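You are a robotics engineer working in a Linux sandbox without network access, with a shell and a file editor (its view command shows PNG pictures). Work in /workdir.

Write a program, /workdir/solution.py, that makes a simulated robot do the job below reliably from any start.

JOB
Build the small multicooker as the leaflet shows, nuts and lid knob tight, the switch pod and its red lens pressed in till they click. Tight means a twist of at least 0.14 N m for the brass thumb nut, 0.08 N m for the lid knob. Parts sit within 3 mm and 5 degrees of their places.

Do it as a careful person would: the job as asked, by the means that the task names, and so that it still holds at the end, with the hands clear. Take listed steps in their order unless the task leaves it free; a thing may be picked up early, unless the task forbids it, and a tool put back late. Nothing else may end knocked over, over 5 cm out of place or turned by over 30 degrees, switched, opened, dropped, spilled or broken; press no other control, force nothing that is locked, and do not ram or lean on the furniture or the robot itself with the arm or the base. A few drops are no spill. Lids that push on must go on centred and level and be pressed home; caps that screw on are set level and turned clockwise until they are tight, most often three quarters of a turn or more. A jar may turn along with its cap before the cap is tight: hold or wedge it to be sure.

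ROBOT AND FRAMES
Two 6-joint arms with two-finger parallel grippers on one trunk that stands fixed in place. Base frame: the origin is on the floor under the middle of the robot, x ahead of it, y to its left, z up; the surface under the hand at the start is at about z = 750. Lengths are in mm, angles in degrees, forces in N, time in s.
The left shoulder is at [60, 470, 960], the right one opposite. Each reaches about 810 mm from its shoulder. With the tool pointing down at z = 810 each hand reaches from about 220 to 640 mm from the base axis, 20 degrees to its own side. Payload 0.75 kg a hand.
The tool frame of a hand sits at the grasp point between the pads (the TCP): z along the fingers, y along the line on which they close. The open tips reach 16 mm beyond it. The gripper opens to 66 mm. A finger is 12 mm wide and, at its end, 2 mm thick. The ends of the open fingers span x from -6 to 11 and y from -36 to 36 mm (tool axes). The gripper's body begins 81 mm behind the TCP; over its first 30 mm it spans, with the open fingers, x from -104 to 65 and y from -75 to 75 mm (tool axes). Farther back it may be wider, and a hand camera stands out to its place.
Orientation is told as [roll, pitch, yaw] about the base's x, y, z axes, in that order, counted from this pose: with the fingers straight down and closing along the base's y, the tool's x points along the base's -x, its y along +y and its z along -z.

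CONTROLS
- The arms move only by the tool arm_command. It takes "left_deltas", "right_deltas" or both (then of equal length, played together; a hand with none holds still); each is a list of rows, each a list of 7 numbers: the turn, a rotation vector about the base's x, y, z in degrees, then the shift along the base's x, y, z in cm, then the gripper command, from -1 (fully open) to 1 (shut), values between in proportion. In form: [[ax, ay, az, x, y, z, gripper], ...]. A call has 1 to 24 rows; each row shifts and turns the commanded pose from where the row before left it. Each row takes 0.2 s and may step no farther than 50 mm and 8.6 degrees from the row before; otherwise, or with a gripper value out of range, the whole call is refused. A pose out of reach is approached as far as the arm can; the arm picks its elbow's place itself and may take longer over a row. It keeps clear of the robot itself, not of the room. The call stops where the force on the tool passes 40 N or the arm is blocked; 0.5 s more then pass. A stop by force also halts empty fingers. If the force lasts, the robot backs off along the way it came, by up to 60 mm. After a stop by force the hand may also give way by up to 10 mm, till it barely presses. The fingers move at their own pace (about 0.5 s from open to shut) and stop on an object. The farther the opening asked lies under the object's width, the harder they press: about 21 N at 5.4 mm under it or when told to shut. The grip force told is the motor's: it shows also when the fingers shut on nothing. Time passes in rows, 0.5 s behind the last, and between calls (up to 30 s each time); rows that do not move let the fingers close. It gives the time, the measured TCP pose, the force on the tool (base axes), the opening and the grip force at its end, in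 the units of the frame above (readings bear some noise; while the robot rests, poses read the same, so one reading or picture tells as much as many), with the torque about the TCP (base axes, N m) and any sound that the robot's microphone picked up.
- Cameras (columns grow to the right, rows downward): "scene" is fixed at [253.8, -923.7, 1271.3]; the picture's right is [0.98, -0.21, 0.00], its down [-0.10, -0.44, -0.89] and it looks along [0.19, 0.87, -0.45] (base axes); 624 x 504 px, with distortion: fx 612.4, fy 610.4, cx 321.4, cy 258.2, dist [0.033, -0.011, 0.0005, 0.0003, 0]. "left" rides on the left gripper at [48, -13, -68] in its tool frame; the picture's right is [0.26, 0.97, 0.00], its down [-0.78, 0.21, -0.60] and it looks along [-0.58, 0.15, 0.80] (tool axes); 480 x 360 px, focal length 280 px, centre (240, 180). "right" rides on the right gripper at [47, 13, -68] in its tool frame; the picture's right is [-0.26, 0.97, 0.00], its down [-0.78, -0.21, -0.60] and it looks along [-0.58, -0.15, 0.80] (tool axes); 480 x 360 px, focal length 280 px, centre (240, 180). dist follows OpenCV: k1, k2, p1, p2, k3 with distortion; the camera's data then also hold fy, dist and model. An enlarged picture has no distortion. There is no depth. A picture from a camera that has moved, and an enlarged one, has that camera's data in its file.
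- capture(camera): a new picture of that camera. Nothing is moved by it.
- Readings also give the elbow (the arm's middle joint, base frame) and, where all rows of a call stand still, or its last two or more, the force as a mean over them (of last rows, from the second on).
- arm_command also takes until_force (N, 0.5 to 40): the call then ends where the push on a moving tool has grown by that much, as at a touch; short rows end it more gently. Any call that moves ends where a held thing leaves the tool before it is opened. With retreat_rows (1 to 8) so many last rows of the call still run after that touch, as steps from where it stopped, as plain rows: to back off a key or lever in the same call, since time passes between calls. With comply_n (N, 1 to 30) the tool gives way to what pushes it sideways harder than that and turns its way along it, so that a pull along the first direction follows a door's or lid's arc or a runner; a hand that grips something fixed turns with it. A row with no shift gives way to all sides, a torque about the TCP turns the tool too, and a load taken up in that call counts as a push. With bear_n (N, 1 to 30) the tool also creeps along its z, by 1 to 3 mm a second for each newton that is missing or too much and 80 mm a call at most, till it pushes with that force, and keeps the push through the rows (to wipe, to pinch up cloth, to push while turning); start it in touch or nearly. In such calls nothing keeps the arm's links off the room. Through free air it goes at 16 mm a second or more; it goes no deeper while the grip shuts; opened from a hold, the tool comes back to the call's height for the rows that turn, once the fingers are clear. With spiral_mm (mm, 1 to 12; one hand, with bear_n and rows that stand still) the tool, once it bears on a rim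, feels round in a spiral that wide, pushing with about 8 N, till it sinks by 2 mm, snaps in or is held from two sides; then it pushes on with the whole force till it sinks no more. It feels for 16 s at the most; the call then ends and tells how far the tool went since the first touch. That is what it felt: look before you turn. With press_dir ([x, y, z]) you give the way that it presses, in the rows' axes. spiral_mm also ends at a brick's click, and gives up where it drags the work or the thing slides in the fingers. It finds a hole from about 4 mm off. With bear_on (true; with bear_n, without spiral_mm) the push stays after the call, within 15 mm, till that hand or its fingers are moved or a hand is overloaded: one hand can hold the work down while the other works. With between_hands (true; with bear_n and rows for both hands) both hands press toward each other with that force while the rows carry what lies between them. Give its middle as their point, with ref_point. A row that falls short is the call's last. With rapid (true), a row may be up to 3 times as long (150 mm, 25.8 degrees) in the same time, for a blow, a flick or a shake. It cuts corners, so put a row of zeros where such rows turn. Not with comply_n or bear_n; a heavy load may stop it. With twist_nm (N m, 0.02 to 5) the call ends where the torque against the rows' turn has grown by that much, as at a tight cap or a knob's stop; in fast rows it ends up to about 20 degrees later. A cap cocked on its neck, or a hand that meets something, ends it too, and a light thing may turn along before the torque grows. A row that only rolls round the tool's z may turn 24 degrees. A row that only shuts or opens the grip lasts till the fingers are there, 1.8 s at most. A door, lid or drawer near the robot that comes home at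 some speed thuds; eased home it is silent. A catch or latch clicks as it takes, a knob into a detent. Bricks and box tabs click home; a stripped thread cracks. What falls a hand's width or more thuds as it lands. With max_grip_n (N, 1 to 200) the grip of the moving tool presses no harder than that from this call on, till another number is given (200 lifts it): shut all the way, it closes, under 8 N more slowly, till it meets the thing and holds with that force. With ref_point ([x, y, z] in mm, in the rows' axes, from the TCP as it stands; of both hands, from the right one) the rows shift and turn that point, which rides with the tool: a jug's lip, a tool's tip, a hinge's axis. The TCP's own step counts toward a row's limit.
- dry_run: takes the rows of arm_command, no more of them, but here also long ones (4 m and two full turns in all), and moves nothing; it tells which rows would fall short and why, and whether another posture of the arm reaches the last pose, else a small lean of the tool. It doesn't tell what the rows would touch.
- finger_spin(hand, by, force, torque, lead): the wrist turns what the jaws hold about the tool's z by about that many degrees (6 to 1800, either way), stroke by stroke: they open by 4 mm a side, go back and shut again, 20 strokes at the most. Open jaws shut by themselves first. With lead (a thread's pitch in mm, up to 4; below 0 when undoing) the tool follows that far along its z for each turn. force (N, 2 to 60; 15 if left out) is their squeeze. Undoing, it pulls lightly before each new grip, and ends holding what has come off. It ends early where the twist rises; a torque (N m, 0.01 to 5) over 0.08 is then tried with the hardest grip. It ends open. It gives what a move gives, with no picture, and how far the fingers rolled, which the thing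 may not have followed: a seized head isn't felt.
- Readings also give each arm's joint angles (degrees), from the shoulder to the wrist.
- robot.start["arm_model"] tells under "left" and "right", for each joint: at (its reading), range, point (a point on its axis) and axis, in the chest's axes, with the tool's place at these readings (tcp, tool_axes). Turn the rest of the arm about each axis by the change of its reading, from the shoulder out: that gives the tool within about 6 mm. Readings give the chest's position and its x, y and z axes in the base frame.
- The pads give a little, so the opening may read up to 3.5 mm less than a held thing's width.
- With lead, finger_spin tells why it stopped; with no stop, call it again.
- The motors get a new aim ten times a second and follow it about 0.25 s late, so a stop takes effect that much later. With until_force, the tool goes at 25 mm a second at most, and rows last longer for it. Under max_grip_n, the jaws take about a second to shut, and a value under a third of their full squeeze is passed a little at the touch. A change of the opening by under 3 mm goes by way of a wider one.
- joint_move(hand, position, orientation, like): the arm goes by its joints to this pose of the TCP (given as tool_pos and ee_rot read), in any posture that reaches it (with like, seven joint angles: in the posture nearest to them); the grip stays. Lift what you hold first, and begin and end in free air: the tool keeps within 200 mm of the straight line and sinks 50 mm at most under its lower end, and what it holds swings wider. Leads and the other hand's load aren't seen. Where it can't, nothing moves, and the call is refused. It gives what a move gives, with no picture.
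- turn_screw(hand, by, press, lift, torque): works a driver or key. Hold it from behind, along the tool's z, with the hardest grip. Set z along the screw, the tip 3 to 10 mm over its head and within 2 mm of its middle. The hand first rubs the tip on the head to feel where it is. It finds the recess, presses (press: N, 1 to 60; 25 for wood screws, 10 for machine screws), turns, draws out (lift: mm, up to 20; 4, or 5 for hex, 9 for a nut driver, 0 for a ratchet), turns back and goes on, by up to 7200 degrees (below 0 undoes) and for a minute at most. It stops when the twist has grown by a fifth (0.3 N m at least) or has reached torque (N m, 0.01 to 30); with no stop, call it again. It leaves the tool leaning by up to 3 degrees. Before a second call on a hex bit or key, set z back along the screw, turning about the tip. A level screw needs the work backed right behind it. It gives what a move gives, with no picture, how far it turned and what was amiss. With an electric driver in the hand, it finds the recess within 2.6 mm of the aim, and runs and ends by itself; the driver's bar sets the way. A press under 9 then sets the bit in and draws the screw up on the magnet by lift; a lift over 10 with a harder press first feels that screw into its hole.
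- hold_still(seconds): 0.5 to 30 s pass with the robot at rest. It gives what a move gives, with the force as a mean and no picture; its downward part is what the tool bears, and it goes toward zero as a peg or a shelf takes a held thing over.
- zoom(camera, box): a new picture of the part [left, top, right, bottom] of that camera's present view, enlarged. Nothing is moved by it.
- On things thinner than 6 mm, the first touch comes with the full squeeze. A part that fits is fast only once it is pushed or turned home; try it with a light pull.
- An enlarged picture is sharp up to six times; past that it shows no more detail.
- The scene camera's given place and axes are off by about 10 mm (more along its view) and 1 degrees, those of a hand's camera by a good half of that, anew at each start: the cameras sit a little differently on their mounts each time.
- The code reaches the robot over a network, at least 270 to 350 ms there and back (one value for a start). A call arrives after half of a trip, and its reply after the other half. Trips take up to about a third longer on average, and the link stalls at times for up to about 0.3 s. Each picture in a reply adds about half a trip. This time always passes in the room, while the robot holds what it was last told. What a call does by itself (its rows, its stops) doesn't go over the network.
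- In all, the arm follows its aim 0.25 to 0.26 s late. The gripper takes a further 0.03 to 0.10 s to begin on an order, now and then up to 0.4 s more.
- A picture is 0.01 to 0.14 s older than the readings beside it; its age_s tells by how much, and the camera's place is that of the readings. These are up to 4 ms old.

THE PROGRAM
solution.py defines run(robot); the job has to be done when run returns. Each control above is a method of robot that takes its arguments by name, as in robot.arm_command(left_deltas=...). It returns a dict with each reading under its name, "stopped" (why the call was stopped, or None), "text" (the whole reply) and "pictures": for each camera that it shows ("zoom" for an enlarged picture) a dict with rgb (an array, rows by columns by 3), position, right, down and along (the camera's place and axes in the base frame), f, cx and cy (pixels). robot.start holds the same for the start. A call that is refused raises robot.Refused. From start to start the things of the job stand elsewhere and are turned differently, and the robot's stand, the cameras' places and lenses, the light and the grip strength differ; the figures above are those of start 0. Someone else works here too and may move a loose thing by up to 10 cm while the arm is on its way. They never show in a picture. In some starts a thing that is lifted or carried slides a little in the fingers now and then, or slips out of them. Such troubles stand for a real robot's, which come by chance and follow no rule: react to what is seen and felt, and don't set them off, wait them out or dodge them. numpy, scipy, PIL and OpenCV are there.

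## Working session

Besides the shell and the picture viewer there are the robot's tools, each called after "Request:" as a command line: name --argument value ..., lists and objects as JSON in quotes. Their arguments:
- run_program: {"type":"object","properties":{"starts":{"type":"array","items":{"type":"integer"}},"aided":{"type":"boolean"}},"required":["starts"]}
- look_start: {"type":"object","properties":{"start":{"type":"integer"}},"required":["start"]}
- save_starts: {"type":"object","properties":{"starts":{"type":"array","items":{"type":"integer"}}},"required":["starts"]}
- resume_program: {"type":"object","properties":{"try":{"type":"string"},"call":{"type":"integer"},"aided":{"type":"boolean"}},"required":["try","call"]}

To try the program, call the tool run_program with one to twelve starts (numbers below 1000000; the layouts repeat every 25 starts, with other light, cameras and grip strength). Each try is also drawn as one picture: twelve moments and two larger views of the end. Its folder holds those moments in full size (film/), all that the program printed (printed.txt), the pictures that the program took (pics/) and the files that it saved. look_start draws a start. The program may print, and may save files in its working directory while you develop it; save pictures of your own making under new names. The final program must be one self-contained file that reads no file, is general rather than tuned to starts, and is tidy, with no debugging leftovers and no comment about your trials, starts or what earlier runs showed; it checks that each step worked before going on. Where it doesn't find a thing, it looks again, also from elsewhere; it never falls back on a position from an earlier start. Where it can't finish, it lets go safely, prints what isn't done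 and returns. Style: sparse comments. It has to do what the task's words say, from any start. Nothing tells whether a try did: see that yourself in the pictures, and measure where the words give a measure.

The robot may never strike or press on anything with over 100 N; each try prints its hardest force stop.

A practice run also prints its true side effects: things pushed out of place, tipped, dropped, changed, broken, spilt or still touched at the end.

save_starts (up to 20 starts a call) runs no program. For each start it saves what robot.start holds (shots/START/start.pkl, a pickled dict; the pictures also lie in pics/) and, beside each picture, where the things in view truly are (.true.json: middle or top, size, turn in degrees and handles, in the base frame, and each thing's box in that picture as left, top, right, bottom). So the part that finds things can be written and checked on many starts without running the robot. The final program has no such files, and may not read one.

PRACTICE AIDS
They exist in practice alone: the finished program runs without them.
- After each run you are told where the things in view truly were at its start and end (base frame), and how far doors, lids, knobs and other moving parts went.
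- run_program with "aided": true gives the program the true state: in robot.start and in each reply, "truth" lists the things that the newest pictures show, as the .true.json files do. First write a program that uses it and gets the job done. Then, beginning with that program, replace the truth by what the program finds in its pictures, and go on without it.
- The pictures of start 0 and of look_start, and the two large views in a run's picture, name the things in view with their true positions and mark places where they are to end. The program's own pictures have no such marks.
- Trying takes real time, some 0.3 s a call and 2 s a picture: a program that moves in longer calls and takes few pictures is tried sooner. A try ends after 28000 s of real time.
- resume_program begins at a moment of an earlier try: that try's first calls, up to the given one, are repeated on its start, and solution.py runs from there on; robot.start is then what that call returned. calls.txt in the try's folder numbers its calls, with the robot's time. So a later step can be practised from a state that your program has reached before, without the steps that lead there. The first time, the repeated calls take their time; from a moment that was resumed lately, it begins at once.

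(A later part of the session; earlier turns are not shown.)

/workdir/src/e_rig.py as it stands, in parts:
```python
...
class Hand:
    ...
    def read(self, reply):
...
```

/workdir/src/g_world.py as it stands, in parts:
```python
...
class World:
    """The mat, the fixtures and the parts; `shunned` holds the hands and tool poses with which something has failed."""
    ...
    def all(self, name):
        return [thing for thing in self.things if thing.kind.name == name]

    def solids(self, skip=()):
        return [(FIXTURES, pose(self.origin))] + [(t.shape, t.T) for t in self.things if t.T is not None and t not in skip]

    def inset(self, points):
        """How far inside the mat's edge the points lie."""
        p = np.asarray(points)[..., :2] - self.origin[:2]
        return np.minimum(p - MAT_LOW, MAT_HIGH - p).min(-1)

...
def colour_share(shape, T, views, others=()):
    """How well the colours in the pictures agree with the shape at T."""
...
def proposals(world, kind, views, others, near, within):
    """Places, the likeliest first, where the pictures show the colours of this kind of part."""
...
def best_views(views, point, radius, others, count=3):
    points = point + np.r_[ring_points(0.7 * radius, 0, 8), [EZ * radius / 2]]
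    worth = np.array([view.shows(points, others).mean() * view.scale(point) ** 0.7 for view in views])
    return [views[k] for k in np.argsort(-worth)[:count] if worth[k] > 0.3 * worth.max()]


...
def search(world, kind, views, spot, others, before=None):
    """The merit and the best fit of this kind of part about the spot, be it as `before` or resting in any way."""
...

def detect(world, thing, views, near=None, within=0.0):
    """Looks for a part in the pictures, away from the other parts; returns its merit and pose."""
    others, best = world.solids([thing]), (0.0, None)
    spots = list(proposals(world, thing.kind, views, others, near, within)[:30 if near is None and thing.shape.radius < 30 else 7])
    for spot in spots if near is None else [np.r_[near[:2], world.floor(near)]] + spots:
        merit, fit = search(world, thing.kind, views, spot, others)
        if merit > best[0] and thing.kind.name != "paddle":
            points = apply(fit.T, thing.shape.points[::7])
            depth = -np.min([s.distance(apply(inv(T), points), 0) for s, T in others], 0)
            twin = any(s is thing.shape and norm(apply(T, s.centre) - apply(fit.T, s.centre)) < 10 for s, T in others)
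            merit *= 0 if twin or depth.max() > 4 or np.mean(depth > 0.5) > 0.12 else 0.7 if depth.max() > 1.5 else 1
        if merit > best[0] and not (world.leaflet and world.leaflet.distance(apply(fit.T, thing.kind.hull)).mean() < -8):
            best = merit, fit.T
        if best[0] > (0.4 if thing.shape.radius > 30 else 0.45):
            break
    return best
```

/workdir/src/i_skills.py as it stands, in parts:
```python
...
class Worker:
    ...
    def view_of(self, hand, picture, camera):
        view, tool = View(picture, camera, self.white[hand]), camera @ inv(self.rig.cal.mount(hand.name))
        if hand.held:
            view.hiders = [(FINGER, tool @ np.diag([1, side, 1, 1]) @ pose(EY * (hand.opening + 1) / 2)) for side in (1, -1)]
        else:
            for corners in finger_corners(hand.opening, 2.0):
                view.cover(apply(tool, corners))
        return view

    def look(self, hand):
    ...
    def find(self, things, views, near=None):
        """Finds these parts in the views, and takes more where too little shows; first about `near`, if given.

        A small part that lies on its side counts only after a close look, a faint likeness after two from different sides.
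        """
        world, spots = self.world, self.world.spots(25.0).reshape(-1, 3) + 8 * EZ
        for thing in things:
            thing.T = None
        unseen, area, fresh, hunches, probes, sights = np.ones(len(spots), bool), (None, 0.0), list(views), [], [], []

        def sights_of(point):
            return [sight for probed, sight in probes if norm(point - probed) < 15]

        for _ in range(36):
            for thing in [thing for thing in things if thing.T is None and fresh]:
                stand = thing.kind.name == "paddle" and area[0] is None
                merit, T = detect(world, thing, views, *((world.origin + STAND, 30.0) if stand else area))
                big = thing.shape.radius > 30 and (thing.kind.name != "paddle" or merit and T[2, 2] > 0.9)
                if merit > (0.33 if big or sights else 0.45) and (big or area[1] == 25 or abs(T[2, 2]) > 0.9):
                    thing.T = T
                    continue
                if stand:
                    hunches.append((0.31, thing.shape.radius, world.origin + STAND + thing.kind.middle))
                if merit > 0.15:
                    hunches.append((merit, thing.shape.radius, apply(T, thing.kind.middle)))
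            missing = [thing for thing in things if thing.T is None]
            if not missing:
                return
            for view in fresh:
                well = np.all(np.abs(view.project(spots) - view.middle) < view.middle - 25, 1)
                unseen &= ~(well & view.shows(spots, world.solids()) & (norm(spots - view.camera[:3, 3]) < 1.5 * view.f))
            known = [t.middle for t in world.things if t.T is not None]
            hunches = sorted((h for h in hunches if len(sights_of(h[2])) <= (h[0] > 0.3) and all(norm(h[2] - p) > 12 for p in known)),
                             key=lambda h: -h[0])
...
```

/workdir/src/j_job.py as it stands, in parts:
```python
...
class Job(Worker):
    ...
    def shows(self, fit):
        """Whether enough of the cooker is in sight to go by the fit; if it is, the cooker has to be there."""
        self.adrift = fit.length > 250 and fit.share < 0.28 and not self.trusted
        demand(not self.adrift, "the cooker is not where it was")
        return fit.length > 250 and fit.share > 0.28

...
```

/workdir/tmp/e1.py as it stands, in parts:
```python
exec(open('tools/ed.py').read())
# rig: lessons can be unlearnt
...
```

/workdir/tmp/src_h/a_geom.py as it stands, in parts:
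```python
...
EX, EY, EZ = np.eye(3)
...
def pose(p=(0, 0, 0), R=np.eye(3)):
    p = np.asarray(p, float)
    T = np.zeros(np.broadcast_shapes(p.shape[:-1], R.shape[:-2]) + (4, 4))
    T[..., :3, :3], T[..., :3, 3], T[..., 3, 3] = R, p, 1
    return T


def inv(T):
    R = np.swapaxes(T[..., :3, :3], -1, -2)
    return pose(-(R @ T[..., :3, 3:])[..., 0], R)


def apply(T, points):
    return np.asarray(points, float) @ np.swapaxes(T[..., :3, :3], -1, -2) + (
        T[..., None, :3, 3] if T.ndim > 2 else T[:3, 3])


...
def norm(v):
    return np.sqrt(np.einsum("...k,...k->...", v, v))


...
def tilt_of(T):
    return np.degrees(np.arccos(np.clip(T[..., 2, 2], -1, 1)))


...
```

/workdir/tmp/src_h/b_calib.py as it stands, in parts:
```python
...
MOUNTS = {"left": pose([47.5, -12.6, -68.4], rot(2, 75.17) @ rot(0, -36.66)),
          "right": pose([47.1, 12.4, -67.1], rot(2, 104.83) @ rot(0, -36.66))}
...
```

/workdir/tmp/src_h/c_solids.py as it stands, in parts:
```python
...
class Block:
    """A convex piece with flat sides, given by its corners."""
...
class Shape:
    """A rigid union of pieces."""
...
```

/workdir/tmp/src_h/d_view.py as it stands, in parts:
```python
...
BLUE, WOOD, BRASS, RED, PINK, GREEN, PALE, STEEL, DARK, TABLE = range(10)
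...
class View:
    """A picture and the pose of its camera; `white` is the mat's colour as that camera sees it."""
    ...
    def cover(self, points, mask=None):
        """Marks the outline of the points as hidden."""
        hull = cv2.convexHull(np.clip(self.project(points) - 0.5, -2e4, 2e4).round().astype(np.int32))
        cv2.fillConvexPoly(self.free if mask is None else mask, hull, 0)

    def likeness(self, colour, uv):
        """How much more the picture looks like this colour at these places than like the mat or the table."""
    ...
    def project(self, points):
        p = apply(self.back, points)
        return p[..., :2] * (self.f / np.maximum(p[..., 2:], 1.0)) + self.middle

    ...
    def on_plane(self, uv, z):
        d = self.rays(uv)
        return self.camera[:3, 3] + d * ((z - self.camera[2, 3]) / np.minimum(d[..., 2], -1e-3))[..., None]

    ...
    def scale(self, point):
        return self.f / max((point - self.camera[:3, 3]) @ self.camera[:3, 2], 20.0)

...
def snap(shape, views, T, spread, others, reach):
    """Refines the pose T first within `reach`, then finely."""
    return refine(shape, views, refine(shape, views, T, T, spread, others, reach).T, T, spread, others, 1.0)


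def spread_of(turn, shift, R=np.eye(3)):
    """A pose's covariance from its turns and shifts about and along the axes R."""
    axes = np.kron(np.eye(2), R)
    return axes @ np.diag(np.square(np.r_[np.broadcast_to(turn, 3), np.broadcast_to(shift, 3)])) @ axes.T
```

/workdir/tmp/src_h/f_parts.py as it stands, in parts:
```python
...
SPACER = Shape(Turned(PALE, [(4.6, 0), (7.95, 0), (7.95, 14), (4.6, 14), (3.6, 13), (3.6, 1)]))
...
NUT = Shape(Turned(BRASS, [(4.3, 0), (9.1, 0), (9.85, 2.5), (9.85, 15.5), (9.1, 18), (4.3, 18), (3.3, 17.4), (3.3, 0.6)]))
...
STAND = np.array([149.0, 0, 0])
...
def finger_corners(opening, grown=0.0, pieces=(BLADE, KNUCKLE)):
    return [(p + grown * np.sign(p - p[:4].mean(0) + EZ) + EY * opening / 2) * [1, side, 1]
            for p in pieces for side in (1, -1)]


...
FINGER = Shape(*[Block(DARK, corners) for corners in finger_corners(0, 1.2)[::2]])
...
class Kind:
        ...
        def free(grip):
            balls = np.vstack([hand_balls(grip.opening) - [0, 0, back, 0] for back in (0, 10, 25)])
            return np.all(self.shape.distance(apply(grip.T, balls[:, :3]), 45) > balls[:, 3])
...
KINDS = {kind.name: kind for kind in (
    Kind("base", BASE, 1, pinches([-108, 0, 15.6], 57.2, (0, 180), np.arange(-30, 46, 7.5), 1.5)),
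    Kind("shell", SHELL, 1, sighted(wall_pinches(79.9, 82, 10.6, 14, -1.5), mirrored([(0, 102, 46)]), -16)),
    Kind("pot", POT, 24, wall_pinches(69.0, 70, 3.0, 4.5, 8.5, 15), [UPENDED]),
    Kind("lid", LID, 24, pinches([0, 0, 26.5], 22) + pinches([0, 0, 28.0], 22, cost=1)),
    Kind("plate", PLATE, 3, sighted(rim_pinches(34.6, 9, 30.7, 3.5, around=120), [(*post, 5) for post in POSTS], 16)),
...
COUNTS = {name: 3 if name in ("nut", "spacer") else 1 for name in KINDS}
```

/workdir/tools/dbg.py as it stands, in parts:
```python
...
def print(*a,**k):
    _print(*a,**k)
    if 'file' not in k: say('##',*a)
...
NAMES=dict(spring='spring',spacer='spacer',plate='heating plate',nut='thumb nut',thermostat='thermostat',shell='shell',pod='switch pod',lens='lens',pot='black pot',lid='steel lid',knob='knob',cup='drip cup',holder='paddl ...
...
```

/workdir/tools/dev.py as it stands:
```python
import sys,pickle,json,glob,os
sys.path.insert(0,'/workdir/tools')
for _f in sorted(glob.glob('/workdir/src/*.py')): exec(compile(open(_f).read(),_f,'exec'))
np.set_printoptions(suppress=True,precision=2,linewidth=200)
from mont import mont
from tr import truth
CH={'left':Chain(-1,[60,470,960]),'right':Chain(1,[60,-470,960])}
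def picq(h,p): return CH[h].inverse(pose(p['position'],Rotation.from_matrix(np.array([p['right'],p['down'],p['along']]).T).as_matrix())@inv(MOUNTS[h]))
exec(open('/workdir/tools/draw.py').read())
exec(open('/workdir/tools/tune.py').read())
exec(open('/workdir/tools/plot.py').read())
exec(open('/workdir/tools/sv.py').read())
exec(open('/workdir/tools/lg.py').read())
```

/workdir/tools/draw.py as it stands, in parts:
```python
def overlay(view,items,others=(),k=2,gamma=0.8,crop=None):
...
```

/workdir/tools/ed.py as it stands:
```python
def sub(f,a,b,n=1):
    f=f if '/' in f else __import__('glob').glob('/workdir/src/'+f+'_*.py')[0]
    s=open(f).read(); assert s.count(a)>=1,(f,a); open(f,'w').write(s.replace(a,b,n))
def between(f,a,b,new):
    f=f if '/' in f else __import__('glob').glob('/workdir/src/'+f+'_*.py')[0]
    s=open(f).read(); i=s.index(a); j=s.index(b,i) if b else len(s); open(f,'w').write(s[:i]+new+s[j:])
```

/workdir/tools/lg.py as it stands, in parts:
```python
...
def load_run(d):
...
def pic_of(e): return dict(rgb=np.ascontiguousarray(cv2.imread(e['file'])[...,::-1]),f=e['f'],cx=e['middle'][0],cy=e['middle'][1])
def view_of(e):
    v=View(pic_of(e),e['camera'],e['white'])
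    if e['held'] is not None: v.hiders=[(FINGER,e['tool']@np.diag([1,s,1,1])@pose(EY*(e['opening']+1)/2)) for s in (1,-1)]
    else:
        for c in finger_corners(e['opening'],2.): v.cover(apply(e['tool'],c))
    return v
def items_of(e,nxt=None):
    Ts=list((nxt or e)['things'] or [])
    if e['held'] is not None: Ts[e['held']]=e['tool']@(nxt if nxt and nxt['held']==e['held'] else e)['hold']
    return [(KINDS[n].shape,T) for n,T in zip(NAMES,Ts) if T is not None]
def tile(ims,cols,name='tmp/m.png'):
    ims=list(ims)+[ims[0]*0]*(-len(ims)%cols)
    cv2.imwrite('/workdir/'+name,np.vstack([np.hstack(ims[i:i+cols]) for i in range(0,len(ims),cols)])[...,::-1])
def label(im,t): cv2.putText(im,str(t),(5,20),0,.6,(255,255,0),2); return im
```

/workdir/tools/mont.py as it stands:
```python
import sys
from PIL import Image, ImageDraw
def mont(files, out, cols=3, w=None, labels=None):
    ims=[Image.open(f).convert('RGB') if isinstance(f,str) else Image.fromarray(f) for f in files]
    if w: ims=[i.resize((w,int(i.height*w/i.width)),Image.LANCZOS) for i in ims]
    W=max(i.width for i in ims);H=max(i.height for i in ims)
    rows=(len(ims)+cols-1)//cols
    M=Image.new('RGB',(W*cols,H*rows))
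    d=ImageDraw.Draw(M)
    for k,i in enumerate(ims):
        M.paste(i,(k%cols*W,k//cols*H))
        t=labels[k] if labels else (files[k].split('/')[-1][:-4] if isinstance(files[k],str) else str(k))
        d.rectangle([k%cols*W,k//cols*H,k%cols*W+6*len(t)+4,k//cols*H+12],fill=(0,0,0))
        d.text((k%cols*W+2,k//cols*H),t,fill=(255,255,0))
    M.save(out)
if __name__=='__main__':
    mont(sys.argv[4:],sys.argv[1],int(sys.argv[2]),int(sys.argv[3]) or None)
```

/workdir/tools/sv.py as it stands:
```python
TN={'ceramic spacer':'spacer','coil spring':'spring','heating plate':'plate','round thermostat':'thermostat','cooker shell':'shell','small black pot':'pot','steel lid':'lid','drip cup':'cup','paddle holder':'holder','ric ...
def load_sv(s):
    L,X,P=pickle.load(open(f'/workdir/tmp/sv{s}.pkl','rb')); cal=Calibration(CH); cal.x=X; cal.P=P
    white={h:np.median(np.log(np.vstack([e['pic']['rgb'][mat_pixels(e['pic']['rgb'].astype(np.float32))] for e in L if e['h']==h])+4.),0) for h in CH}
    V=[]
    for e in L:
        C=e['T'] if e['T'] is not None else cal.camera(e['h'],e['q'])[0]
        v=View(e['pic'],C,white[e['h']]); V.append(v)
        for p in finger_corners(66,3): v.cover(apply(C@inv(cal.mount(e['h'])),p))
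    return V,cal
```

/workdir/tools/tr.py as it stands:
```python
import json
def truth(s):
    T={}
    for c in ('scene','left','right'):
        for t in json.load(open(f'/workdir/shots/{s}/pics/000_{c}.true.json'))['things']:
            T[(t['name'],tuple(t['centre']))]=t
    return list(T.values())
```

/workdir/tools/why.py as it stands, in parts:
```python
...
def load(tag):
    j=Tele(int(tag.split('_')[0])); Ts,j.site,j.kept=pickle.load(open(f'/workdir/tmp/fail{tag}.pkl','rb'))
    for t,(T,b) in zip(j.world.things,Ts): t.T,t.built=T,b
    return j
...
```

Request:
run_program --starts '[12,16,21,46]'

```text
start 12: the program ran to its end; ended at 103 s after 49 calls; force stops 0; side effects: none; picture: runs/049_start12/film.png
truly, at the start (base frame, mm): ceramic spacer middle [605.0, 173.0, 769.0], turned -169.0 degrees; ceramic spacer middle [508.0, 272.0, 769.0], turned 28.0 degrees; ceramic spacer middle [381.0, 77.0, 769.0], turned -115.0 degrees; coil spring middle [354.0, 247.0, 758.0], turned -61.0 degrees; heating plate middle [420.0, 442.0, 769.0], turned -113.0 degrees; round thermostat middle [423.0, 246.0, 774.0], turned 25.0 degrees; cooker shell middle [685.0, 398.0, 806.0], turned -111.0 degrees; small black pot middle [640.0, -175.0, 800.0], turned -90.0 degrees; steel lid middle [433.0, -424.0, 780.0], turned -28.0 degrees; drip cup middle [763.0, -291.0, 762.0], turned 2.0 degrees; paddle holder middle [608.0, -432.0, 773.0], turned -95.0 degrees; rice paddle middle [693.0, 29.0, 829.0], turned -90.0 degrees; brass thumb nut middle [373.0, -255.0, 771.0], turned -154.0 degrees; brass thumb nut middle [371.0, -25.0, 771.0], turned 11.0 degrees; brass thumb nut middle [376.0, -155.0, 771.0], turned 72.0 degrees; switch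 pod middle [533.0, -136.0, 785.0], turned -98.0 degrees
truly, at the end (base frame, mm): ceramic spacer middle [605.0, 173.0, 769.0], turned -169.0 degrees; ceramic spacer middle [508.0, 272.0, 769.0], turned 28.0 degrees; ceramic spacer middle [381.0, 77.0, 769.0], turned -115.0 degrees; coil spring middle [354.0, 247.0, 758.0], turned -61.0 degrees; heating plate middle [420.0, 442.0, 769.0], turned -113.0 degrees; round thermostat middle [423.0, 246.0, 774.0], turned 25.0 degrees; cooker shell middle [685.0, 398.0, 806.0], turned -111.0 degrees; small black pot middle [640.0, -175.0, 800.0], turned -90.0 degrees; steel lid middle [433.0, -424.0, 780.0], turned -28.0 degrees; drip cup middle [465.0, -282.0, 780.0], turned 89.0 degrees; paddle holder middle [608.0, -432.0, 773.0], turned -95.0 degrees; rice paddle middle [693.0, 29.0, 829.0], turned -90.0 degrees; brass thumb nut middle [373.0, -255.0, 771.0], turned -154.0 degrees; brass thumb nut middle [371.0, -25.0, 771.0], turned 11.0 degrees; brass thumb nut middle [376.0, -155.0, 771.0], turned 72.0 degrees; switch pod middle [533.0, -136.0, 785.0], turned -98.0 degrees
done 0 calls 49 t=103 cpu=15 wall=172

start 16: the program ran to its end; ended at 115 s after 64 calls; force stops 0; side effects: none; picture: runs/049_start16/film.png
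truly, at the start (base frame, mm): ceramic spacer middle [307.0, 153.0, 757.0], turned 88.0 degrees; ceramic spacer middle [468.0, -129.0, 769.0], turned -148.0 degrees; ceramic spacer middle [484.0, 104.0, 769.0], turned -45.0 degrees; coil spring middle [463.0, 231.0, 770.0], turned -31.0 degrees; heating plate middle [372.0, 370.0, 769.0], turned -127.0 degrees; round thermostat middle [576.0, 111.0, 774.0], turned 169.0 degrees; cooker shell middle [585.0, 282.0, 806.0], turned -90.0 degrees; small black pot middle [642.0, -206.0, 800.0], turned -10.0 degrees; steel lid middle [371.0, -471.0, 779.0], turned 5.0 degrees; drip cup middle [601.0, -506.0, 768.0], turned -41.0 degrees; paddle holder middle [414.0, -233.0, 785.0], turned 171.0 degrees; rice paddle middle [643.0, -21.0, 829.0], turned -90.0 degrees; brass thumb nut middle [302.0, -132.0, 759.0], turned 139.0 degrees; brass thumb nut middle [352.0, -151.0, 771.0], turned 127.0 degrees; brass thumb nut middle [448.0, -356.0, 771.0], turned 80.0 degrees; switch pod middle [546.0, -436.0, 785.0], turned 79.0 degrees
truly, at the end (base frame, mm): ceramic spacer middle [335.0, 500.0, 757.0], turned 90.0 degrees; ceramic spacer middle [468.0, -129.0, 769.0], turned -148.0 degrees; ceramic spacer middle [383.0, 70.0, 769.0], turned -61.0 degrees; coil spring middle [463.0, 231.0, 770.0], turned -31.0 degrees; heating plate middle [372.0, 370.0, 769.0], turned -127.0 degrees; round thermostat middle [576.0, 111.0, 774.0], turned 169.0 degrees; cooker shell middle [585.0, 282.0, 806.0], turned -90.0 degrees; small black pot middle [642.0, -206.0, 800.0], turned -10.0 degrees; steel lid middle [371.0, -471.0, 779.0], turned 5.0 degrees; drip cup middle [601.0, -506.0, 768.0], turned -41.0 degrees; paddle holder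 middle [414.0, -233.0, 785.0], turned 171.0 degrees; rice paddle middle [643.0, -21.0, 829.0], turned -90.0 degrees; brass thumb nut middle [302.0, -132.0, 759.0], turned 139.0 degrees; brass thumb nut middle [352.0, -151.0, 771.0], turned 127.0 degrees; brass thumb nut middle [448.0, -356.0, 771.0], turned 80.0 degrees; switch pod middle [546.0, -436.0, 785.0], turned 79.0 degrees
done 0 calls 64 t=114 cpu=16 wall=194

start 21: the program ran to its end; ended at 224 s after 106 calls; force stops 0; side effects: none; picture: runs/049_start21/film.png
truly, at the start (base frame, mm): ceramic spacer middle [556.0, 32.0, 769.0], turned 157.0 degrees; ceramic spacer middle [250.0, -136.0, 757.0], turned 137.0 degrees; ceramic spacer middle [431.0, 300.0, 769.0], turned 20.0 degrees; coil spring middle [437.0, 348.0, 770.0], turned -81.0 degrees; heating plate middle [324.0, 353.0, 769.0], turned 77.0 degrees; round thermostat middle [276.0, 177.0, 774.0], turned -7.0 degrees; cooker shell middle [608.0, 214.0, 806.0], turned 89.0 degrees; small black pot middle [540.0, -275.0, 800.0], turned -90.0 degrees; steel lid middle [327.0, -433.0, 782.0], turned 24.0 degrees; drip cup middle [434.0, -214.0, 780.0], turned -25.0 degrees; paddle holder middle [600.0, -498.0, 785.0], turned -141.0 degrees; rice paddle middle [593.0, -71.0, 829.0], turned -90.0 degrees; brass thumb nut middle [391.0, 52.0, 771.0], turned -42.0 degrees; brass thumb nut middle [281.0, -178.0, 771.0], turned -75.0 degrees; brass thumb nut middle [253.0, -52.0, 760.0], turned 90.0 degrees; switch pod middle [681.0, -387.0, 773.0], turned 38.0 degrees
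truly, at the end (base frame, mm): ceramic spacer middle [556.0, 32.0, 769.0], turned 157.0 degrees; ceramic spacer middle [250.0, -136.0, 757.0], turned 137.0 degrees; ceramic spacer middle [431.0, 300.0, 769.0], turned 20.0 degrees; coil spring middle [437.0, 348.0, 770.0], turned -81.0 degrees; heating plate middle [324.0, 353.0, 769.0], turned 77.0 degrees; round thermostat middle [276.0, 177.0, 774.0], turned -7.0 degrees; cooker shell middle [608.0, 214.0, 806.0], turned 89.0 degrees; small black pot middle [540.0, -275.0, 800.0], turned -90.0 degrees; steel lid middle [327.0, -433.0, 782.0], turned 24.0 degrees; drip cup middle [434.0, -214.0, 780.0], turned -25.0 degrees; paddle holder middle [600.0, -498.0, 785.0], turned -141.0 degrees; rice paddle middle [593.0, -71.0, 829.0], turned -90.0 degrees; brass thumb nut middle [391.0, 52.0, 771.0], turned -42.0 degrees; brass thumb nut middle [281.0, -178.0, 771.0], turned -75.0 degrees; brass thumb nut middle [253.0, -52.0, 760.0], turned 90.0 degrees; switch pod middle [681.0, -387.0, 773.0], turned 38.0 degrees
done 0 calls 106 t=223 cpu=32 wall=334

start 46: the program ran to its end; ended at 75 s after 34 calls; force stops 0; side effects: none; picture: runs/049_start46/film.png
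truly, at the start (base frame, mm): ceramic spacer middle [556.0, 32.0, 769.0], turned 157.0 degrees; ceramic spacer middle [250.0, -136.0, 757.0], turned 137.0 degrees; ceramic spacer middle [431.0, 300.0, 769.0], turned 20.0 degrees; coil spring middle [437.0, 348.0, 770.0], turned -81.0 degrees; heating plate middle [324.0, 353.0, 769.0], turned 77.0 degrees; round thermostat middle [276.0, 177.0, 774.0], turned -7.0 degrees; cooker shell middle [608.0, 214.0, 806.0], turned 89.0 degrees; small black pot middle [540.0, -275.0, 800.0], turned -90.0 degrees; steel lid middle [327.0, -433.0, 782.0], turned 24.0 degrees; drip cup middle [434.0, -214.0, 780.0], turned -25.0 degrees; paddle holder middle [600.0, -498.0, 785.0], turned -141.0 degrees; rice paddle middle [593.0, -71.0, 829.0], turned -90.0 degrees; brass thumb nut middle [391.0, 52.0, 771.0], turned -42.0 degrees; brass thumb nut middle [281.0, -178.0, 771.0], turned -75.0 degrees; brass thumb nut middle [253.0, -52.0, 760.0], turned 90.0 degrees; switch pod middle [681.0, -387.0, 773.0], turned 38.0 degrees
truly, at the end (base frame, mm): ceramic spacer middle [250.0, -136.0, 757.0], turned 137.0 degrees; ceramic spacer middle [431.0, 300.0, 769.0], turned 20.0 degrees; coil spring middle [437.0, 348.0, 770.0], turned -81.0 degrees; heating plate middle [324.0, 353.0, 769.0], turned 77.0 degrees; round thermostat middle [276.0, 177.0, 774.0], turned -7.0 degrees; cooker shell middle [608.0, 214.0, 806.0], turned 89.0 degrees; small black pot middle [540.0, -275.0, 800.0], turned -90.0 degrees; steel lid middle [327.0, -433.0, 782.0], turned 24.0 degrees; drip cup middle [434.0, -214.0, 780.0], turned -25.0 degrees; paddle holder middle [600.0, -498.0, 785.0], turned -141.0 degrees; rice paddle middle [593.0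, -71.0, 829.0], turned -90.0 degrees; brass thumb nut middle [391.0, 52.0, 771.0], turned -42.0 degrees; brass thumb nut middle [281.0, -178.0, 771.0], turned -75.0 degrees; brass thumb nut middle [253.0, -52.0, 760.0], turned 90.0 degrees; switch pod middle [681.0, -387.0, 773.0], turned 38.0 degrees; pilot lens middle [618.0, -386.0, 772.0], turned -96.0 degrees
done 0 calls 34 t=74 cpu=20 wall=134
```

```bash
cd /workdir; for s in 12 16; do grep -a "PICK\|search\|size_up\|confirm\|##" runs/049_start$s/trace.txt | cut -c1-120; done; grep -a -o "('spacer.*" runs/049_start16/trace.txt; grep -av travel runs/049_start21/trace.txt | cut -c1-60 | head -8; grep -a "##" runs/049_start21/trace.txt; head -3 runs/049_start21/trace.txt; cut -c1-80 runs/049_start46/trace.txt
```

```text
  29 PICK cup right [ 763. -291.  762.] tilt 50 -> [ 463. -281.  762.] tilt 45
  33   search 0.35 share 0.49
  33 confirm cup False [-3.1  4.6 -0.3  0.5  1.3 -4.2] tilt 90 drift [0. 0. 0. 0. 0. 0.]
  33 PICK cup right [ 764. -290.  759.] tilt 45 -> [ 463. -281.  762.] tilt 45
  36   search 0.40 share 0.51
  36 confirm cup True [-0.2 -0.3 -0.   0.6 -0.4  0. ] tilt 90 drift [0. 0. 0. 0. 0. 0.]
  44   size_up 0.46 len 1699 [-0.  -0.7 -0.2 -1.7  0.  -1.1] open 35.0
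  31 PICK spacer left [495. 104. 769.] tilt 0 -> [395.  70. 762.] tilt 0
  34   search 0.69 share 0.80
  34 confirm spacer True [ 0.6 -0.3 -0.   0.  -0.   0. ] tilt 1 drift [-0.  -0.  -0.   0.2 -0.2 -0.1]
  41   size_up 0.00 len 0 [ 0.   0.   0.  -1.2  0.   1. ] open 13.7
  48   search 0.69 share 0.80
  48 confirm spacer True [ 0.7 -0.4  0.   0.3  0.5 -0. ] tilt 1 drift [ 0.  -0.  -0.   0.2  0.   0.2]
  48 PICK spacer left [319. 152. 758.] tilt 0 -> [338. 500. 758.] tilt 0
  51   search 0.64 share 0.83
  51 confirm spacer True [-0.  -0.1  0.2  0.3 -0.3 -0.1] tilt 90 drift [ 0.  -0.   0.   0.4  0.3  0.1]
  57   size_up 0.00 len 0 [ 0.   0.   0.  -0.2  0.  -1.2] open 13.5
  64   search 0.65 share 0.74
  64 confirm spacer False [ -0.  -10.6  -0.7   1.6   0.5  -2. ] tilt 79 drift [0. 0. 0. 0. 0. 0.]
('spacer', 479, -129, 769, 0), ('spacer', 495, 104, 769, 0), ('spacer', 319, 152, 758, 90)]
  27   detect nut 0.17 [263. -64. 773.]
  29   detect nut 0.12 [ 637. -240.  771.]
  31   detect nut 0.31 [ 411. -504.  774.]
  34   detect nut 0.07 [ 426. -501.  772.]
  36   detect nut 0.32 [ 285. -495.  772.]
  39   detect nut 0.25 [ 281. -496.  771.]
  42   detect nut 0.21 [244. 272. 765.]
  45   detect nut 0.16 [248. 269. 757.]
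  25 travel right [231. -79. 878.] err [ 0.   0.3  0.1  0.8  4.8 -1.7]
  27   detect nut 0.17 [263. -64. 773.]
  28 travel right [529. -93. 911.] err [ 0.2  0.5 -0.3 -0.4 -5.5  2.5]
  24   detect pod 0.42 [ 675. -382.  749.]
  24   detect nut 0.41 [386.  53. 762.]
  24   detect nut 0.41 [386.  53. 762.]
  25 travel left [365.  69. 885.] err [-0.   0.2 -0.4 -2.1 -1.9  2.5]
  27   detect nut 0.00 None
  28 travel left [487. 106. 997.] err [-0.1  0.   0.2  3.8  2.8  4.7]
  29   detect nut 0.08 [615.  95. 772.]
  30 travel left [182. 113. 966.] err [ 0.1  0.5 -0.3 -2.4  0.1 -4.9]
  32 travel left [234. -29. 874.] err [ 0.1  0.  -0.1  0.3 -2.2  0.2]
  34 found [('base', 441, -69, 785, 0), ('shell', 603, 217, 806, 0), ('pot', 535
  34 ===== surveyed t=74 cpu=20 wall=134
  34 ===== end t=74 cpu=20 wall=134
```

```bash
cd /workdir; grep -n -A9 "^def finger_corners" src/*.py | cut -d- -f3- ; grep -n "^FINGER\|^OPEN_FINGERS\|^TIP" src/*.py; python - <<'E'
exec(open('/workdir/tools/dev.py').read())
L,S=load_run('049_start16'); ims=[]
for c in (41,57):
    e=L[c]; v=view_of(e); print(inv(e['tool'])@e['camera'][:,3], MOUNTS['left'][:3,3])
    ims.append(label(overlay(View(pic_of(e),e['camera'],e['white']),[(SPACER,e['tool']@e['hold'])]+v.hiders,k=1),c))
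print(S['x'])
L,S=load_run('049_start21')
for c in (26,27): ims.append(label(overlay(view_of(L[c]),items_of(L[c]),k=1),c))
L,S=load_run('049_start12')
for c in (33,36): ims.append(label(overlay(view_of(L[c]),items_of(L[c]),k=1),c))
tile(ims,3)
E
```

```text
src/f_parts.py:66:def finger_corners(opening, grown=0.0, pieces=(BLADE, KNUCKLE)):
    return [(p + grown * np.sign(p - p[:4].mean(0) + EZ) + EY * opening / 2) * [1, side, 1]
            for p in pieces for side in (1, -1)]


OPEN_FINGERS = Shape(*[Block(DARK, corners, False) for corners in finger_corners(FULL_OPEN, pieces=[BLADE])])
FINGER = Shape(*[Block(DARK, corners) for corners in finger_corners(0, 1.2)[::2]])


def finger_balls():
src/f_parts.py:60:TIP = np.array([2.7, 0, 16.0])
src/f_parts.py:71:OPEN_FINGERS = Shape(*[Block(DARK, corners, False) for corners in finger_corners(FULL_OPEN, pieces=[BLADE])])
src/f_parts.py:72:FINGER = Shape(*[Block(DARK, corners) for corners in finger_corners(0, 1.2)[::2]])
src/f_parts.py:85:FINGER_BALLS = finger_balls()
[ 35.35 -13.85 -58.75   1.  ] [ 47.5 -12.6 -68.4]
[ 35.32 -13.83 -58.75   1.  ] [ 47.5 -12.6 -68.4]
[ -0.95   0.01   0.16   1.95  -2.47  -2.57  -0.    -0.05   0.16  -0.1   -0.15  -0.2  -12.18  -1.23   9.65   0.13   0.03  -0.06  -0.52  -2.98   5.05   0.01  -0.01  -0.32  -0.16   0.44  -0.36  -4.01
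   1.82   1.79  10.61 -11.38]
```

View /workdir/tmp/m.png

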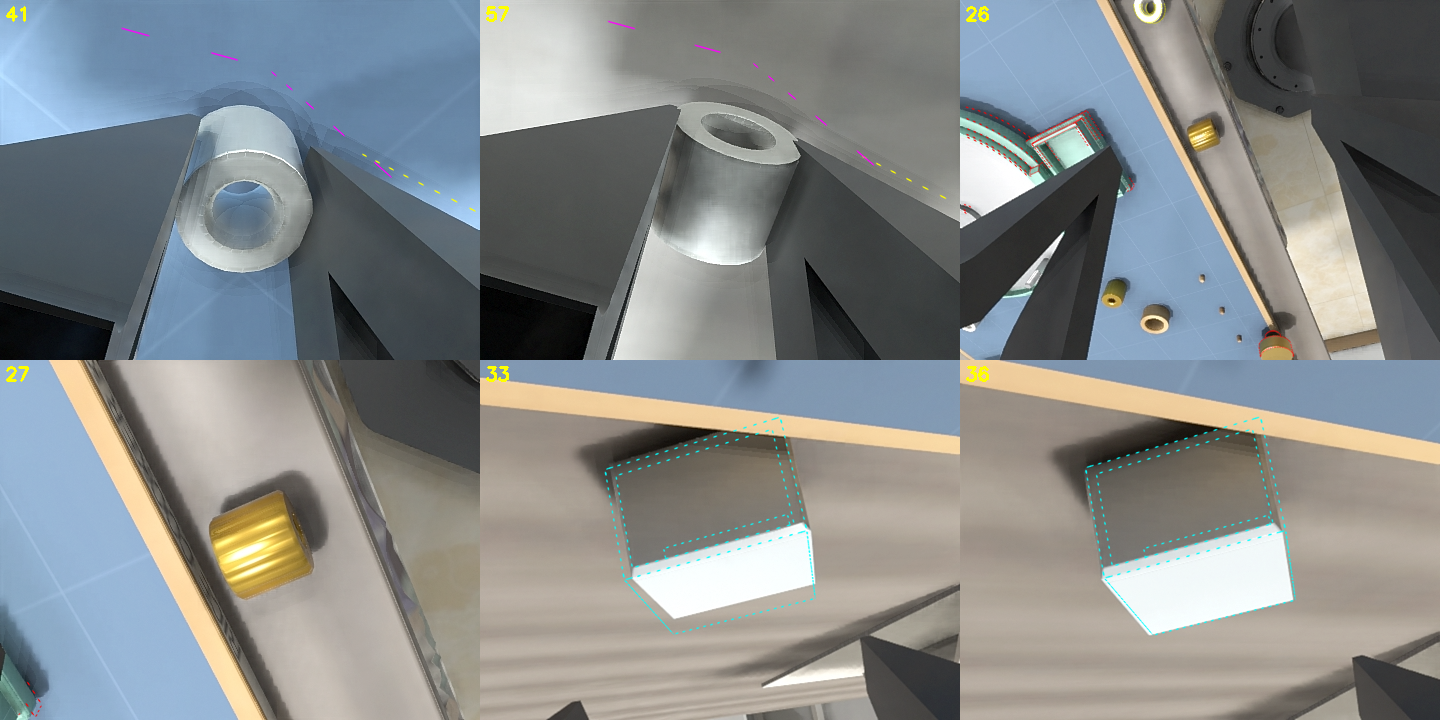

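```bash
cd /workdir; sed -n 60,65p src/f_parts.py; grep -n -A8 "def pin" src/b_calib.py | cut -d- -f2-; grep -n "self.P = \|PRIOR\|SIGMA" src/b_calib.py | head; python - <<'E'
exec(open('/workdir/tools/dev.py').read())
np.set_printoptions(precision=1)
for d in sorted(glob.glob('runs/047_start*')):
    st=sorted(glob.glob(d+'/state_*.pkl'),key=lambda f:int(f.split('_')[-1][:-4]))
    if st:
        x=pickle.load(open(st[0],'rb'))['x']; y=pickle.load(open(st[-1],'rb'))['x']; print(d[-2:],x[9:15],x[24:30],y[12:15],y[27:30])
L,S=load_run('049_start21'); W=World(S['origin'])
e=L[27]
for t,T in zip(W.things,e['things']): t.T=T
V=[view_of(L[c]) for c in sorted(L) if c<=27]; nut=W.all('nut')[2]; others=W.solids([nut])
print(W.origin, V[-1].on_plane(np.array([262.,185]),765), W.inset(V[-1].on_plane(np.array([262.,185]),765)))
print(V[-1].likeness(BRASS,np.array([[262.,185],[250,170],[270,210],[280,160],[240,200]])))
p=V[-1].on_plane(np.array([240.,180]),771); print(p)
for s in list(proposals(W,nut.kind,V[-11:],others,p,25))+[np.array([250,-52,750.])]:
    m,f=search(W,nut.kind,V[-11:],s,others); print(s,m,f.share,apply(f.T,nut.kind.middle),tilt_of(f.T),colour_share(NUT,f.T,V[-2:]))
E
```

```text
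TIP = np.array([2.7, 0, 16.0])
BLADE = np.array([(-2.3, 0, 16), (7.7, 0, 16), (-2.3, 1.5, 16), (7.7, 1.5, 16), (17.2, 22, -30), (-18, 22, -30),
                  (22.3, 6.7, -55), (-26.5, 6.7, -55), (22.3, 27, -55), (-26.5, 27, -55)])
KNUCKLE = np.array([(x, y, z) for x, z in ((16, -33), (30, -42), (33, -58), (0, -58)) for y in (5, 28)], float)


182:    def pin(self, hand, shift):
        """Takes in that the hand's camera sits this far from where it was believed to."""
        H = np.eye(32)[self.span(hand)][12:]
        gain = self.P @ H.T @ np.linalg.inv(H @ self.P @ H.T + 0.04 * np.eye(3))
        self.x, self.P = self.x + gain @ shift, self.P - gain @ H @ self.P

    def locate(self, hand, q, picture, learn):
        """The true pose of the camera that took the picture, or None where too little grid shows."""
        slop = self.SLOP * (1 if learn else 6)
103:    PRIOR = np.diag(np.square([0.7, 0.6, 0.6, 2.5, 2.5, 3, 0.1, 0.2, 0.5, 0.5, 0.6, 0.6, 5, 5, 5] * 2 + [40, 40]))
108:        self.x, self.P = np.zeros(32), self.PRIOR
160:        self.x, self.P = np.zeros(32), self.PRIOR
171:            info = np.linalg.inv(self.PRIOR)
177:            self.P = np.linalg.inv(info)
179:        self.P = self.P - self.P[:, 30:] @ np.linalg.solve(self.P[30:, 30:], self.P[30:])
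186:        self.x, self.P = self.x + gain @ shift, self.P - gain @ H @ self.P
200:            self.x, self.P = x, P
12 [-0.1  0.7  0.1 -2.4  1.8  4.8] [-0.6 -0.4  0.5  8.   1.8 -0.3] [-2.4  1.8  4.9] [ 8.   1.5 -0.4]
13 [-0.3 -0.5 -0.  -3.9 -3.2  5.8] [-0.1  0.2 -0.4  1.  -2.2 -0.1] [-3.9 -3.3  5.8] [ 1.3 -2.2 -0.1]
14 [ 0.2  0.4 -0.6  0.1 -5.4  0.4] [-0.2  0.1 -0.3 -4.4 -8.6 -2.7] [ 0.1 -5.5  0.5] [-4.2 -8.6 -2.7]
15 [ 0.4  0.3  0.  -3.  -3.7  8.9] [-0.1  0.2  0.   5.3 -3.8 -0.4] [-2.8 -3.8  8.9] [ 5.  -4.1 -0.3]
16 [ -0.1  -0.2  -0.2 -12.2  -1.2   9.6] [-0.1  0.4 -0.4 -4.   1.8  1.8] [-12.1  -1.2   9.6] [-3.9  1.8  1.8]
17 [ 0.2  0.3  0.2  2.8 -6.6 -0.2] [-0.1  0.5  0.1 -1.9  0.7 -5.9] [ 3.  -6.8 -0.2] [-1.8  0.7 -5.8]
18 [ 0.4 -0.3 -0.5 -3.8  2.3  1.5] [ 0.2  0.3 -0.7 -5.1  2.9  6. ] [-3.8  2.3  1.5] [-5.   2.9  6. ]
19 [ 0.   0.2 -0.2  2.4 -2.8 -8.8] [ 0.2 -0.5  0.1 -1.1  2.9 -3.1] [ 2.7 -2.6 -8.9] [-0.5  3.1 -3. ]
20 [-0.1 -0.3  0.2 -3.1  5.1  9.4] [ 0.1 -0.1  0.2 -0.9  4.1  0.9] [-3.   5.1  9.4] [-0.8  4.1  1. ]
22 [-0.1 -0.  -0.3  9.6 -3.7 -4.8] [-0.2  0.8  0.5  5.3 -0.3 -1. ] [10.  -3.9 -4.8] [ 5.3 -0.6 -0.9]
23 [-0.1 -0.   0.3 -2.5 -0.2  1.4] [-0.3 -0.3  0.   3.7 -0.3  3.7] [-2.2 -0.2  1.4] [ 3.8 -0.3  3.7]
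[440.8 -68.9 762. ] [247.4 -52.8 765. ] -17.947805262275097
[0.4 0.9 0.8 0.9 0.9]
[250.2 -57.5 771. ]
[248.8 -48.9 750. ] 0.660805581847646 0.742613109410865 [248.3 -50.9 759.7] 89.83191134619497 0.7956763565272016
[250. -52. 750.] 0.6638251186033457 0.7422146183140529 [248.3 -50.9 759.8] 90.16210860921578 0.8039133679709141
```

```bash
cd /workdir; python - <<'E'
exec(open('/workdir/tools/dev.py').read())
np.set_printoptions(precision=1)
L,S=load_run('049_start21'); W=World(S['origin'])
ks=sorted(L)
for c in (27,29,ks[-1]): print(c,[(n,apply(T,KINDS[n].middle).round().tolist(),round(tilt_of(T))) if T is not None else (n,None) for n,T in zip(NAMES,L[c]['things']) if n=='nut' or T is None])
print([apply(T,KINDS['nut'].middle) for (T,_),n in zip(S['things'],NAMES) if n=='nut'])
L2,S2=load_run('049_start16'); e=L2[33]; v=view_of(e)
ims=[np.uint8(v.rgb*np.where(v.free[...,None],1,[1,1,.4])+np.where(v.free[...,None],0,[0,0,0]))]
e=L[26]; v=view_of(e); ims.append(np.uint8(v.rgb*np.where(v.free[...,None],1,[1,1,.4])))
tile(ims,2)
E
tail -5 runs/049_start21/trace.txt | cut -c1-100
```

```text
27 [('nut', [277.0, -177.0, 771.0], 0), ('nut', None), ('nut', None)]
29 [('nut', [277.0, -177.0, 771.0], 0), ('nut', [248.0, -51.0, 760.0], 90), ('nut', None)]
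106 [('nut', [277.0, -177.0, 771.0], 0), ('nut', [248.0, -51.0, 760.0], 90), ('nut', None)]
[array([ 276.6, -177. ,  770.9]), array([248.3, -50.9, 759.7]), array([386.3,  52.7, 770.9])]
 103   detect nut 0.27 [263. -66. 773.]
 105 travel left [458. 217. 968.] err [-0.2 -0.1  0.  -2.8 -1.6 -1.9]
 106 found [('base', 440, -69, 785, 0), ('shell', 603, 217, 806, 0), ('pot', 535, -274, 800, 0), ('l
 106 ===== surveyed t=223 cpu=32 wall=334
 106 ===== end t=223 cpu=32 wall=334
```

View /workdir/tmp/m.png

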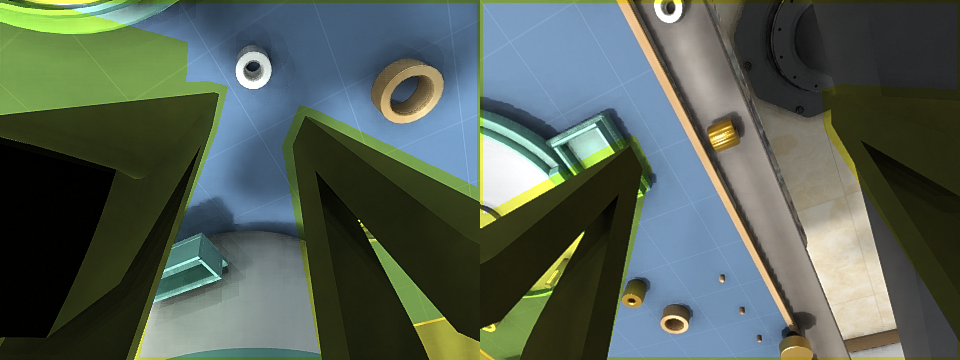

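```bash
cd /workdir; python - <<'E'
exec(open('tools/ed.py').read())
sub('f','''FINGER = Shape(*[Block(DARK, corners) for corners in finger_corners(0, 1.2)[::2]])
''','''

@functools.lru_cache(8)
def finger(limit):
    """The shape of one finger, as far as it lies under the limits of x, y and z."""
    return Shape(*[Block(DARK, np.minimum(corners, limit)) for corners in finger_corners(0, 1.2)[::2]])
''')
between('i','        view, tool = View(picture, camera, self.white[hand])','        return view\n','''        """The picture with the fingers masked, but for what is too near the lens to show."""
        mount = self.rig.cal.mount(hand.name)
        view, tool, limit = View(picture, camera, self.white[hand]), camera @ inv(mount), (round(mount[0, 3]) - 12, 99, 99)
        if hand.held:
            view.hiders = [(finger(limit), tool @ np.diag([1, side, 1, 1]) @ pose(EY * (hand.opening + 1) / 2)) for side in (1, -1)]
        else:
            for corners in finger_corners(hand.opening, 2.0):
                view.cover(apply(tool, np.minimum(corners, limit)))
''')
sub('tools/lg.py',"    v=View(pic_of(e),e['camera'],e['white'])\n","    v=View(pic_of(e),e['camera'],e['white']); lim=(round((inv(e['tool'])@e['camera'])[0,3])-12,99,99)\n")
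sub('tools/lg.py',"(FINGER,","(finger(lim),"); sub('tools/lg.py',"apply(e['tool'],c)","apply(e['tool'],np.minimum(c,lim))")
E
grep -n "FINGER\b" src/*.py tools/*.py | cut -c1-100; python - <<'E'
exec(open('/workdir/tools/dev.py').read())
np.set_printoptions(precision=2)
L,S=load_run('049_start16')
for c in (41,57):
    e=L[c]; T=e['tool']@e['hold']; f=snap(SPACER,[view_of(e)],T,spread_of(1.5,1),(),2); print(f.share,f.length)
ims=[]
for r in ('049_start21','049_start46'):
    L,S=load_run(r); W=World(S['origin'])
    for t,(T,b) in zip(W.things,S['things']): t.T=T
    nut=min(W.all('nut'),key=lambda t:norm(t.middle-[386,53,771])); p=nut.middle; others=W.solids([nut]); T0=nut.T
    V=[view_of(L[c]) for c in sorted(L) if c<=24]
    P=proposals(W,nut.kind,V,others,None,0); d=norm((P-p)[:,:2]); print(len(P),d.argmin(),d.min())
    m,f=search(W,nut.kind,V,p*[1,1,0]+762*EZ,others); B=best_views(V,p,NUT.radius,others); print(m,f.share,f.length,colour_share(NUT,f.T,B),[round(v.scale(p),2) for v in B])
    for v in V:
        if v.shows(p[None],others)[0]:
            u=v.project(p).astype(int); im=np.pad(v.rgb,((25,25),(25,25),(0,0)))[u[1]:u[1]+50,u[0]:u[0]+50]; ims.append(cv2.resize(im,(200,200)))
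            c=np.log(v.rgb[u[1]-2:u[1]+3,u[0]-2:u[0]+3].mean((0,1))+4)-v.white; print('  ',c[0]-c[1],c[2]-c[1],c[1],v.likeness(BRASS,v.project(p[None])))
tile(ims,6)
E
```

```text
0.7389587253820558 876.681468470893
0.7016599591290097 589.9090300960308
61 0 5.740905588197105
0.5231641519431368 0.7919508844600203 266.0665377731141 0.36074147555834746 [np.float64(1.0), np.float64(0.97)]
   0.2623539106785211 -0.5783432060746199 0.372548293095023 [0.76]
   0.37295225758427986 -0.5904637925398513 0.051746972972461336 [0.67]
45 3 5.901463132997878
0.407079032342378 0.8019558712826391 265.12069792142586 0.1868952364788698 [np.float64(1.02), np.float64(0.92)]
   0.2582208409744311 -0.32595432297209115 0.1798741198174758 [0.24]
   0.3107827336937188 -0.4046744848175061 0.21190331087107328 [0.67]
```

View /workdir/tmp/m.png

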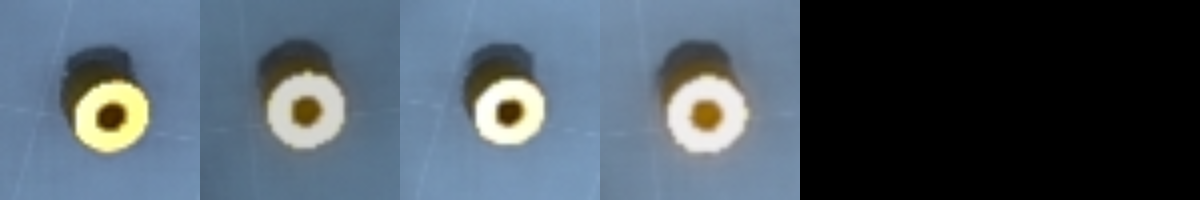

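```bash
cd /workdir; python - <<'E'
exec(open('tools/ed.py').read())
sub('g','''def detect(world, thing, views, near=None, within=0.0):
    """Looks for a part in the pictures, away from the other parts; returns its merit and pose."""
    others, best = world.solids([thing]), (0.0, None)
''','''def detect(world, thing, views, near=None, within=0.0, taken=()):
    """Looks for a part in the pictures, away from the other parts and the points `taken`; returns its merit and pose."""
    others, best = world.solids([thing]), (0.0, None)
    taken = list(taken) + [apply(T, thing.kind.middle) for shape, T in others if shape is thing.shape]
''')
sub('g',"twin = any(s is thing.shape and norm(apply(T, s.centre) - apply(fit.T, s.centre)) < 10 for s, T in others)","twin = any(norm(point - apply(fit.T, thing.kind.middle)) < 12 for point in taken)")
between('i','        unseen, area, fresh, hunches, probes, sights =','            missing = [thing','''        unseen, area, hunches, probes, sights = np.ones(len(spots), bool), (None, 0.0), [], [], []
        given = fresh = views

        def sights_of(point):
            return [sight for probed, sight in probes if norm(point - probed) < 15]

        def scan(views, area, taken):
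            for thing in [thing for thing in things if thing.T is None]:
                stand, radius = thing.kind.name == "paddle" and area[0] is None, thing.shape.radius
                pending = [h[2] for h in hunches if h[1] == radius and COUNTS.get(thing.kind.name, 1) > 1]
                merit, T = detect(world, thing, views, *((world.origin + STAND, 30.0) if stand else area), taken + pending)
                big = radius > 30 and (thing.kind.name != "paddle" or merit and T[2, 2] > 0.9)
                if merit > (0.33 if big or (sights and area[1]) else 0.45) and (big or area[1] == 25 or abs(T[2, 2]) > 0.9):
                    thing.T = T
                    continue
                if stand:
                    hunches.append((0.31, radius, world.origin + STAND + thing.kind.middle))
                if merit > 0.15:
                    hunches.append((merit, radius, apply(T, thing.kind.middle)))

        for _ in range(36):
            if fresh:
                scan(views, area, [])
            if len(fresh) == 2 and len(given) > 2 and len(probes) < 5:
                scan(given, (None, 0.0), [point for point, _ in probes])
''')
E
sed -n '/^    def find(self/,/raise Missing/p' src/i_skills.py | tail -36 | head -8; cat tmp/t_sv.py | head -30
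```

```text
                if merit > 0.15:
                    hunches.append((merit, radius, apply(T, thing.kind.middle)))

        for _ in range(36):
            if fresh:
                scan(views, area, [])
            if len(fresh) == 2 and len(given) > 2 and len(probes) < 5:
                scan(given, (None, 0.0), [point for point, _ in probes])
exec(open('/workdir/tools/dev.py').read()); exec(open('/workdir/tools/worlds.py').read())
import time
np.set_printoptions(precision=0)
for run in sys.argv[1:]:
    t0=time.time(); k=int(run.split('start')[-1])%25
    if 'start' in run: L,S=load_run(run); ks=sorted(L); V=[view_of(L[c]) for c in ks[:14]]; o=S['origin']
    else: V,cal=load_sv(k); o=find_mat(V,cal.x[30:])
    W=World(o); TW=true_world(k); out=[]
    for th in W.things:
        stand=th.kind.name=='paddle'
        m,T=detect(W,th,V,*((o+STAND,30.) if stand else (None,0)))
        ok=m>(.33 if th.shape.radius>30 else .45)
        d=min([norm((apply(T,th.kind.middle)-o-t.middle+TW.origin)[:2]) for t in TW.all(th.kind.name) if t.T is not None]+[999]) if T is not None else 999
        if ok: th.T=T
        if not ok or d>12 or stand: out.append('%s %.2f %s d%.0f'%(th.kind.name,m,'ok' if ok else 'WEAK',d))
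    print(run,out,'%.0fs'%(time.time()-t0),flush=True)
```

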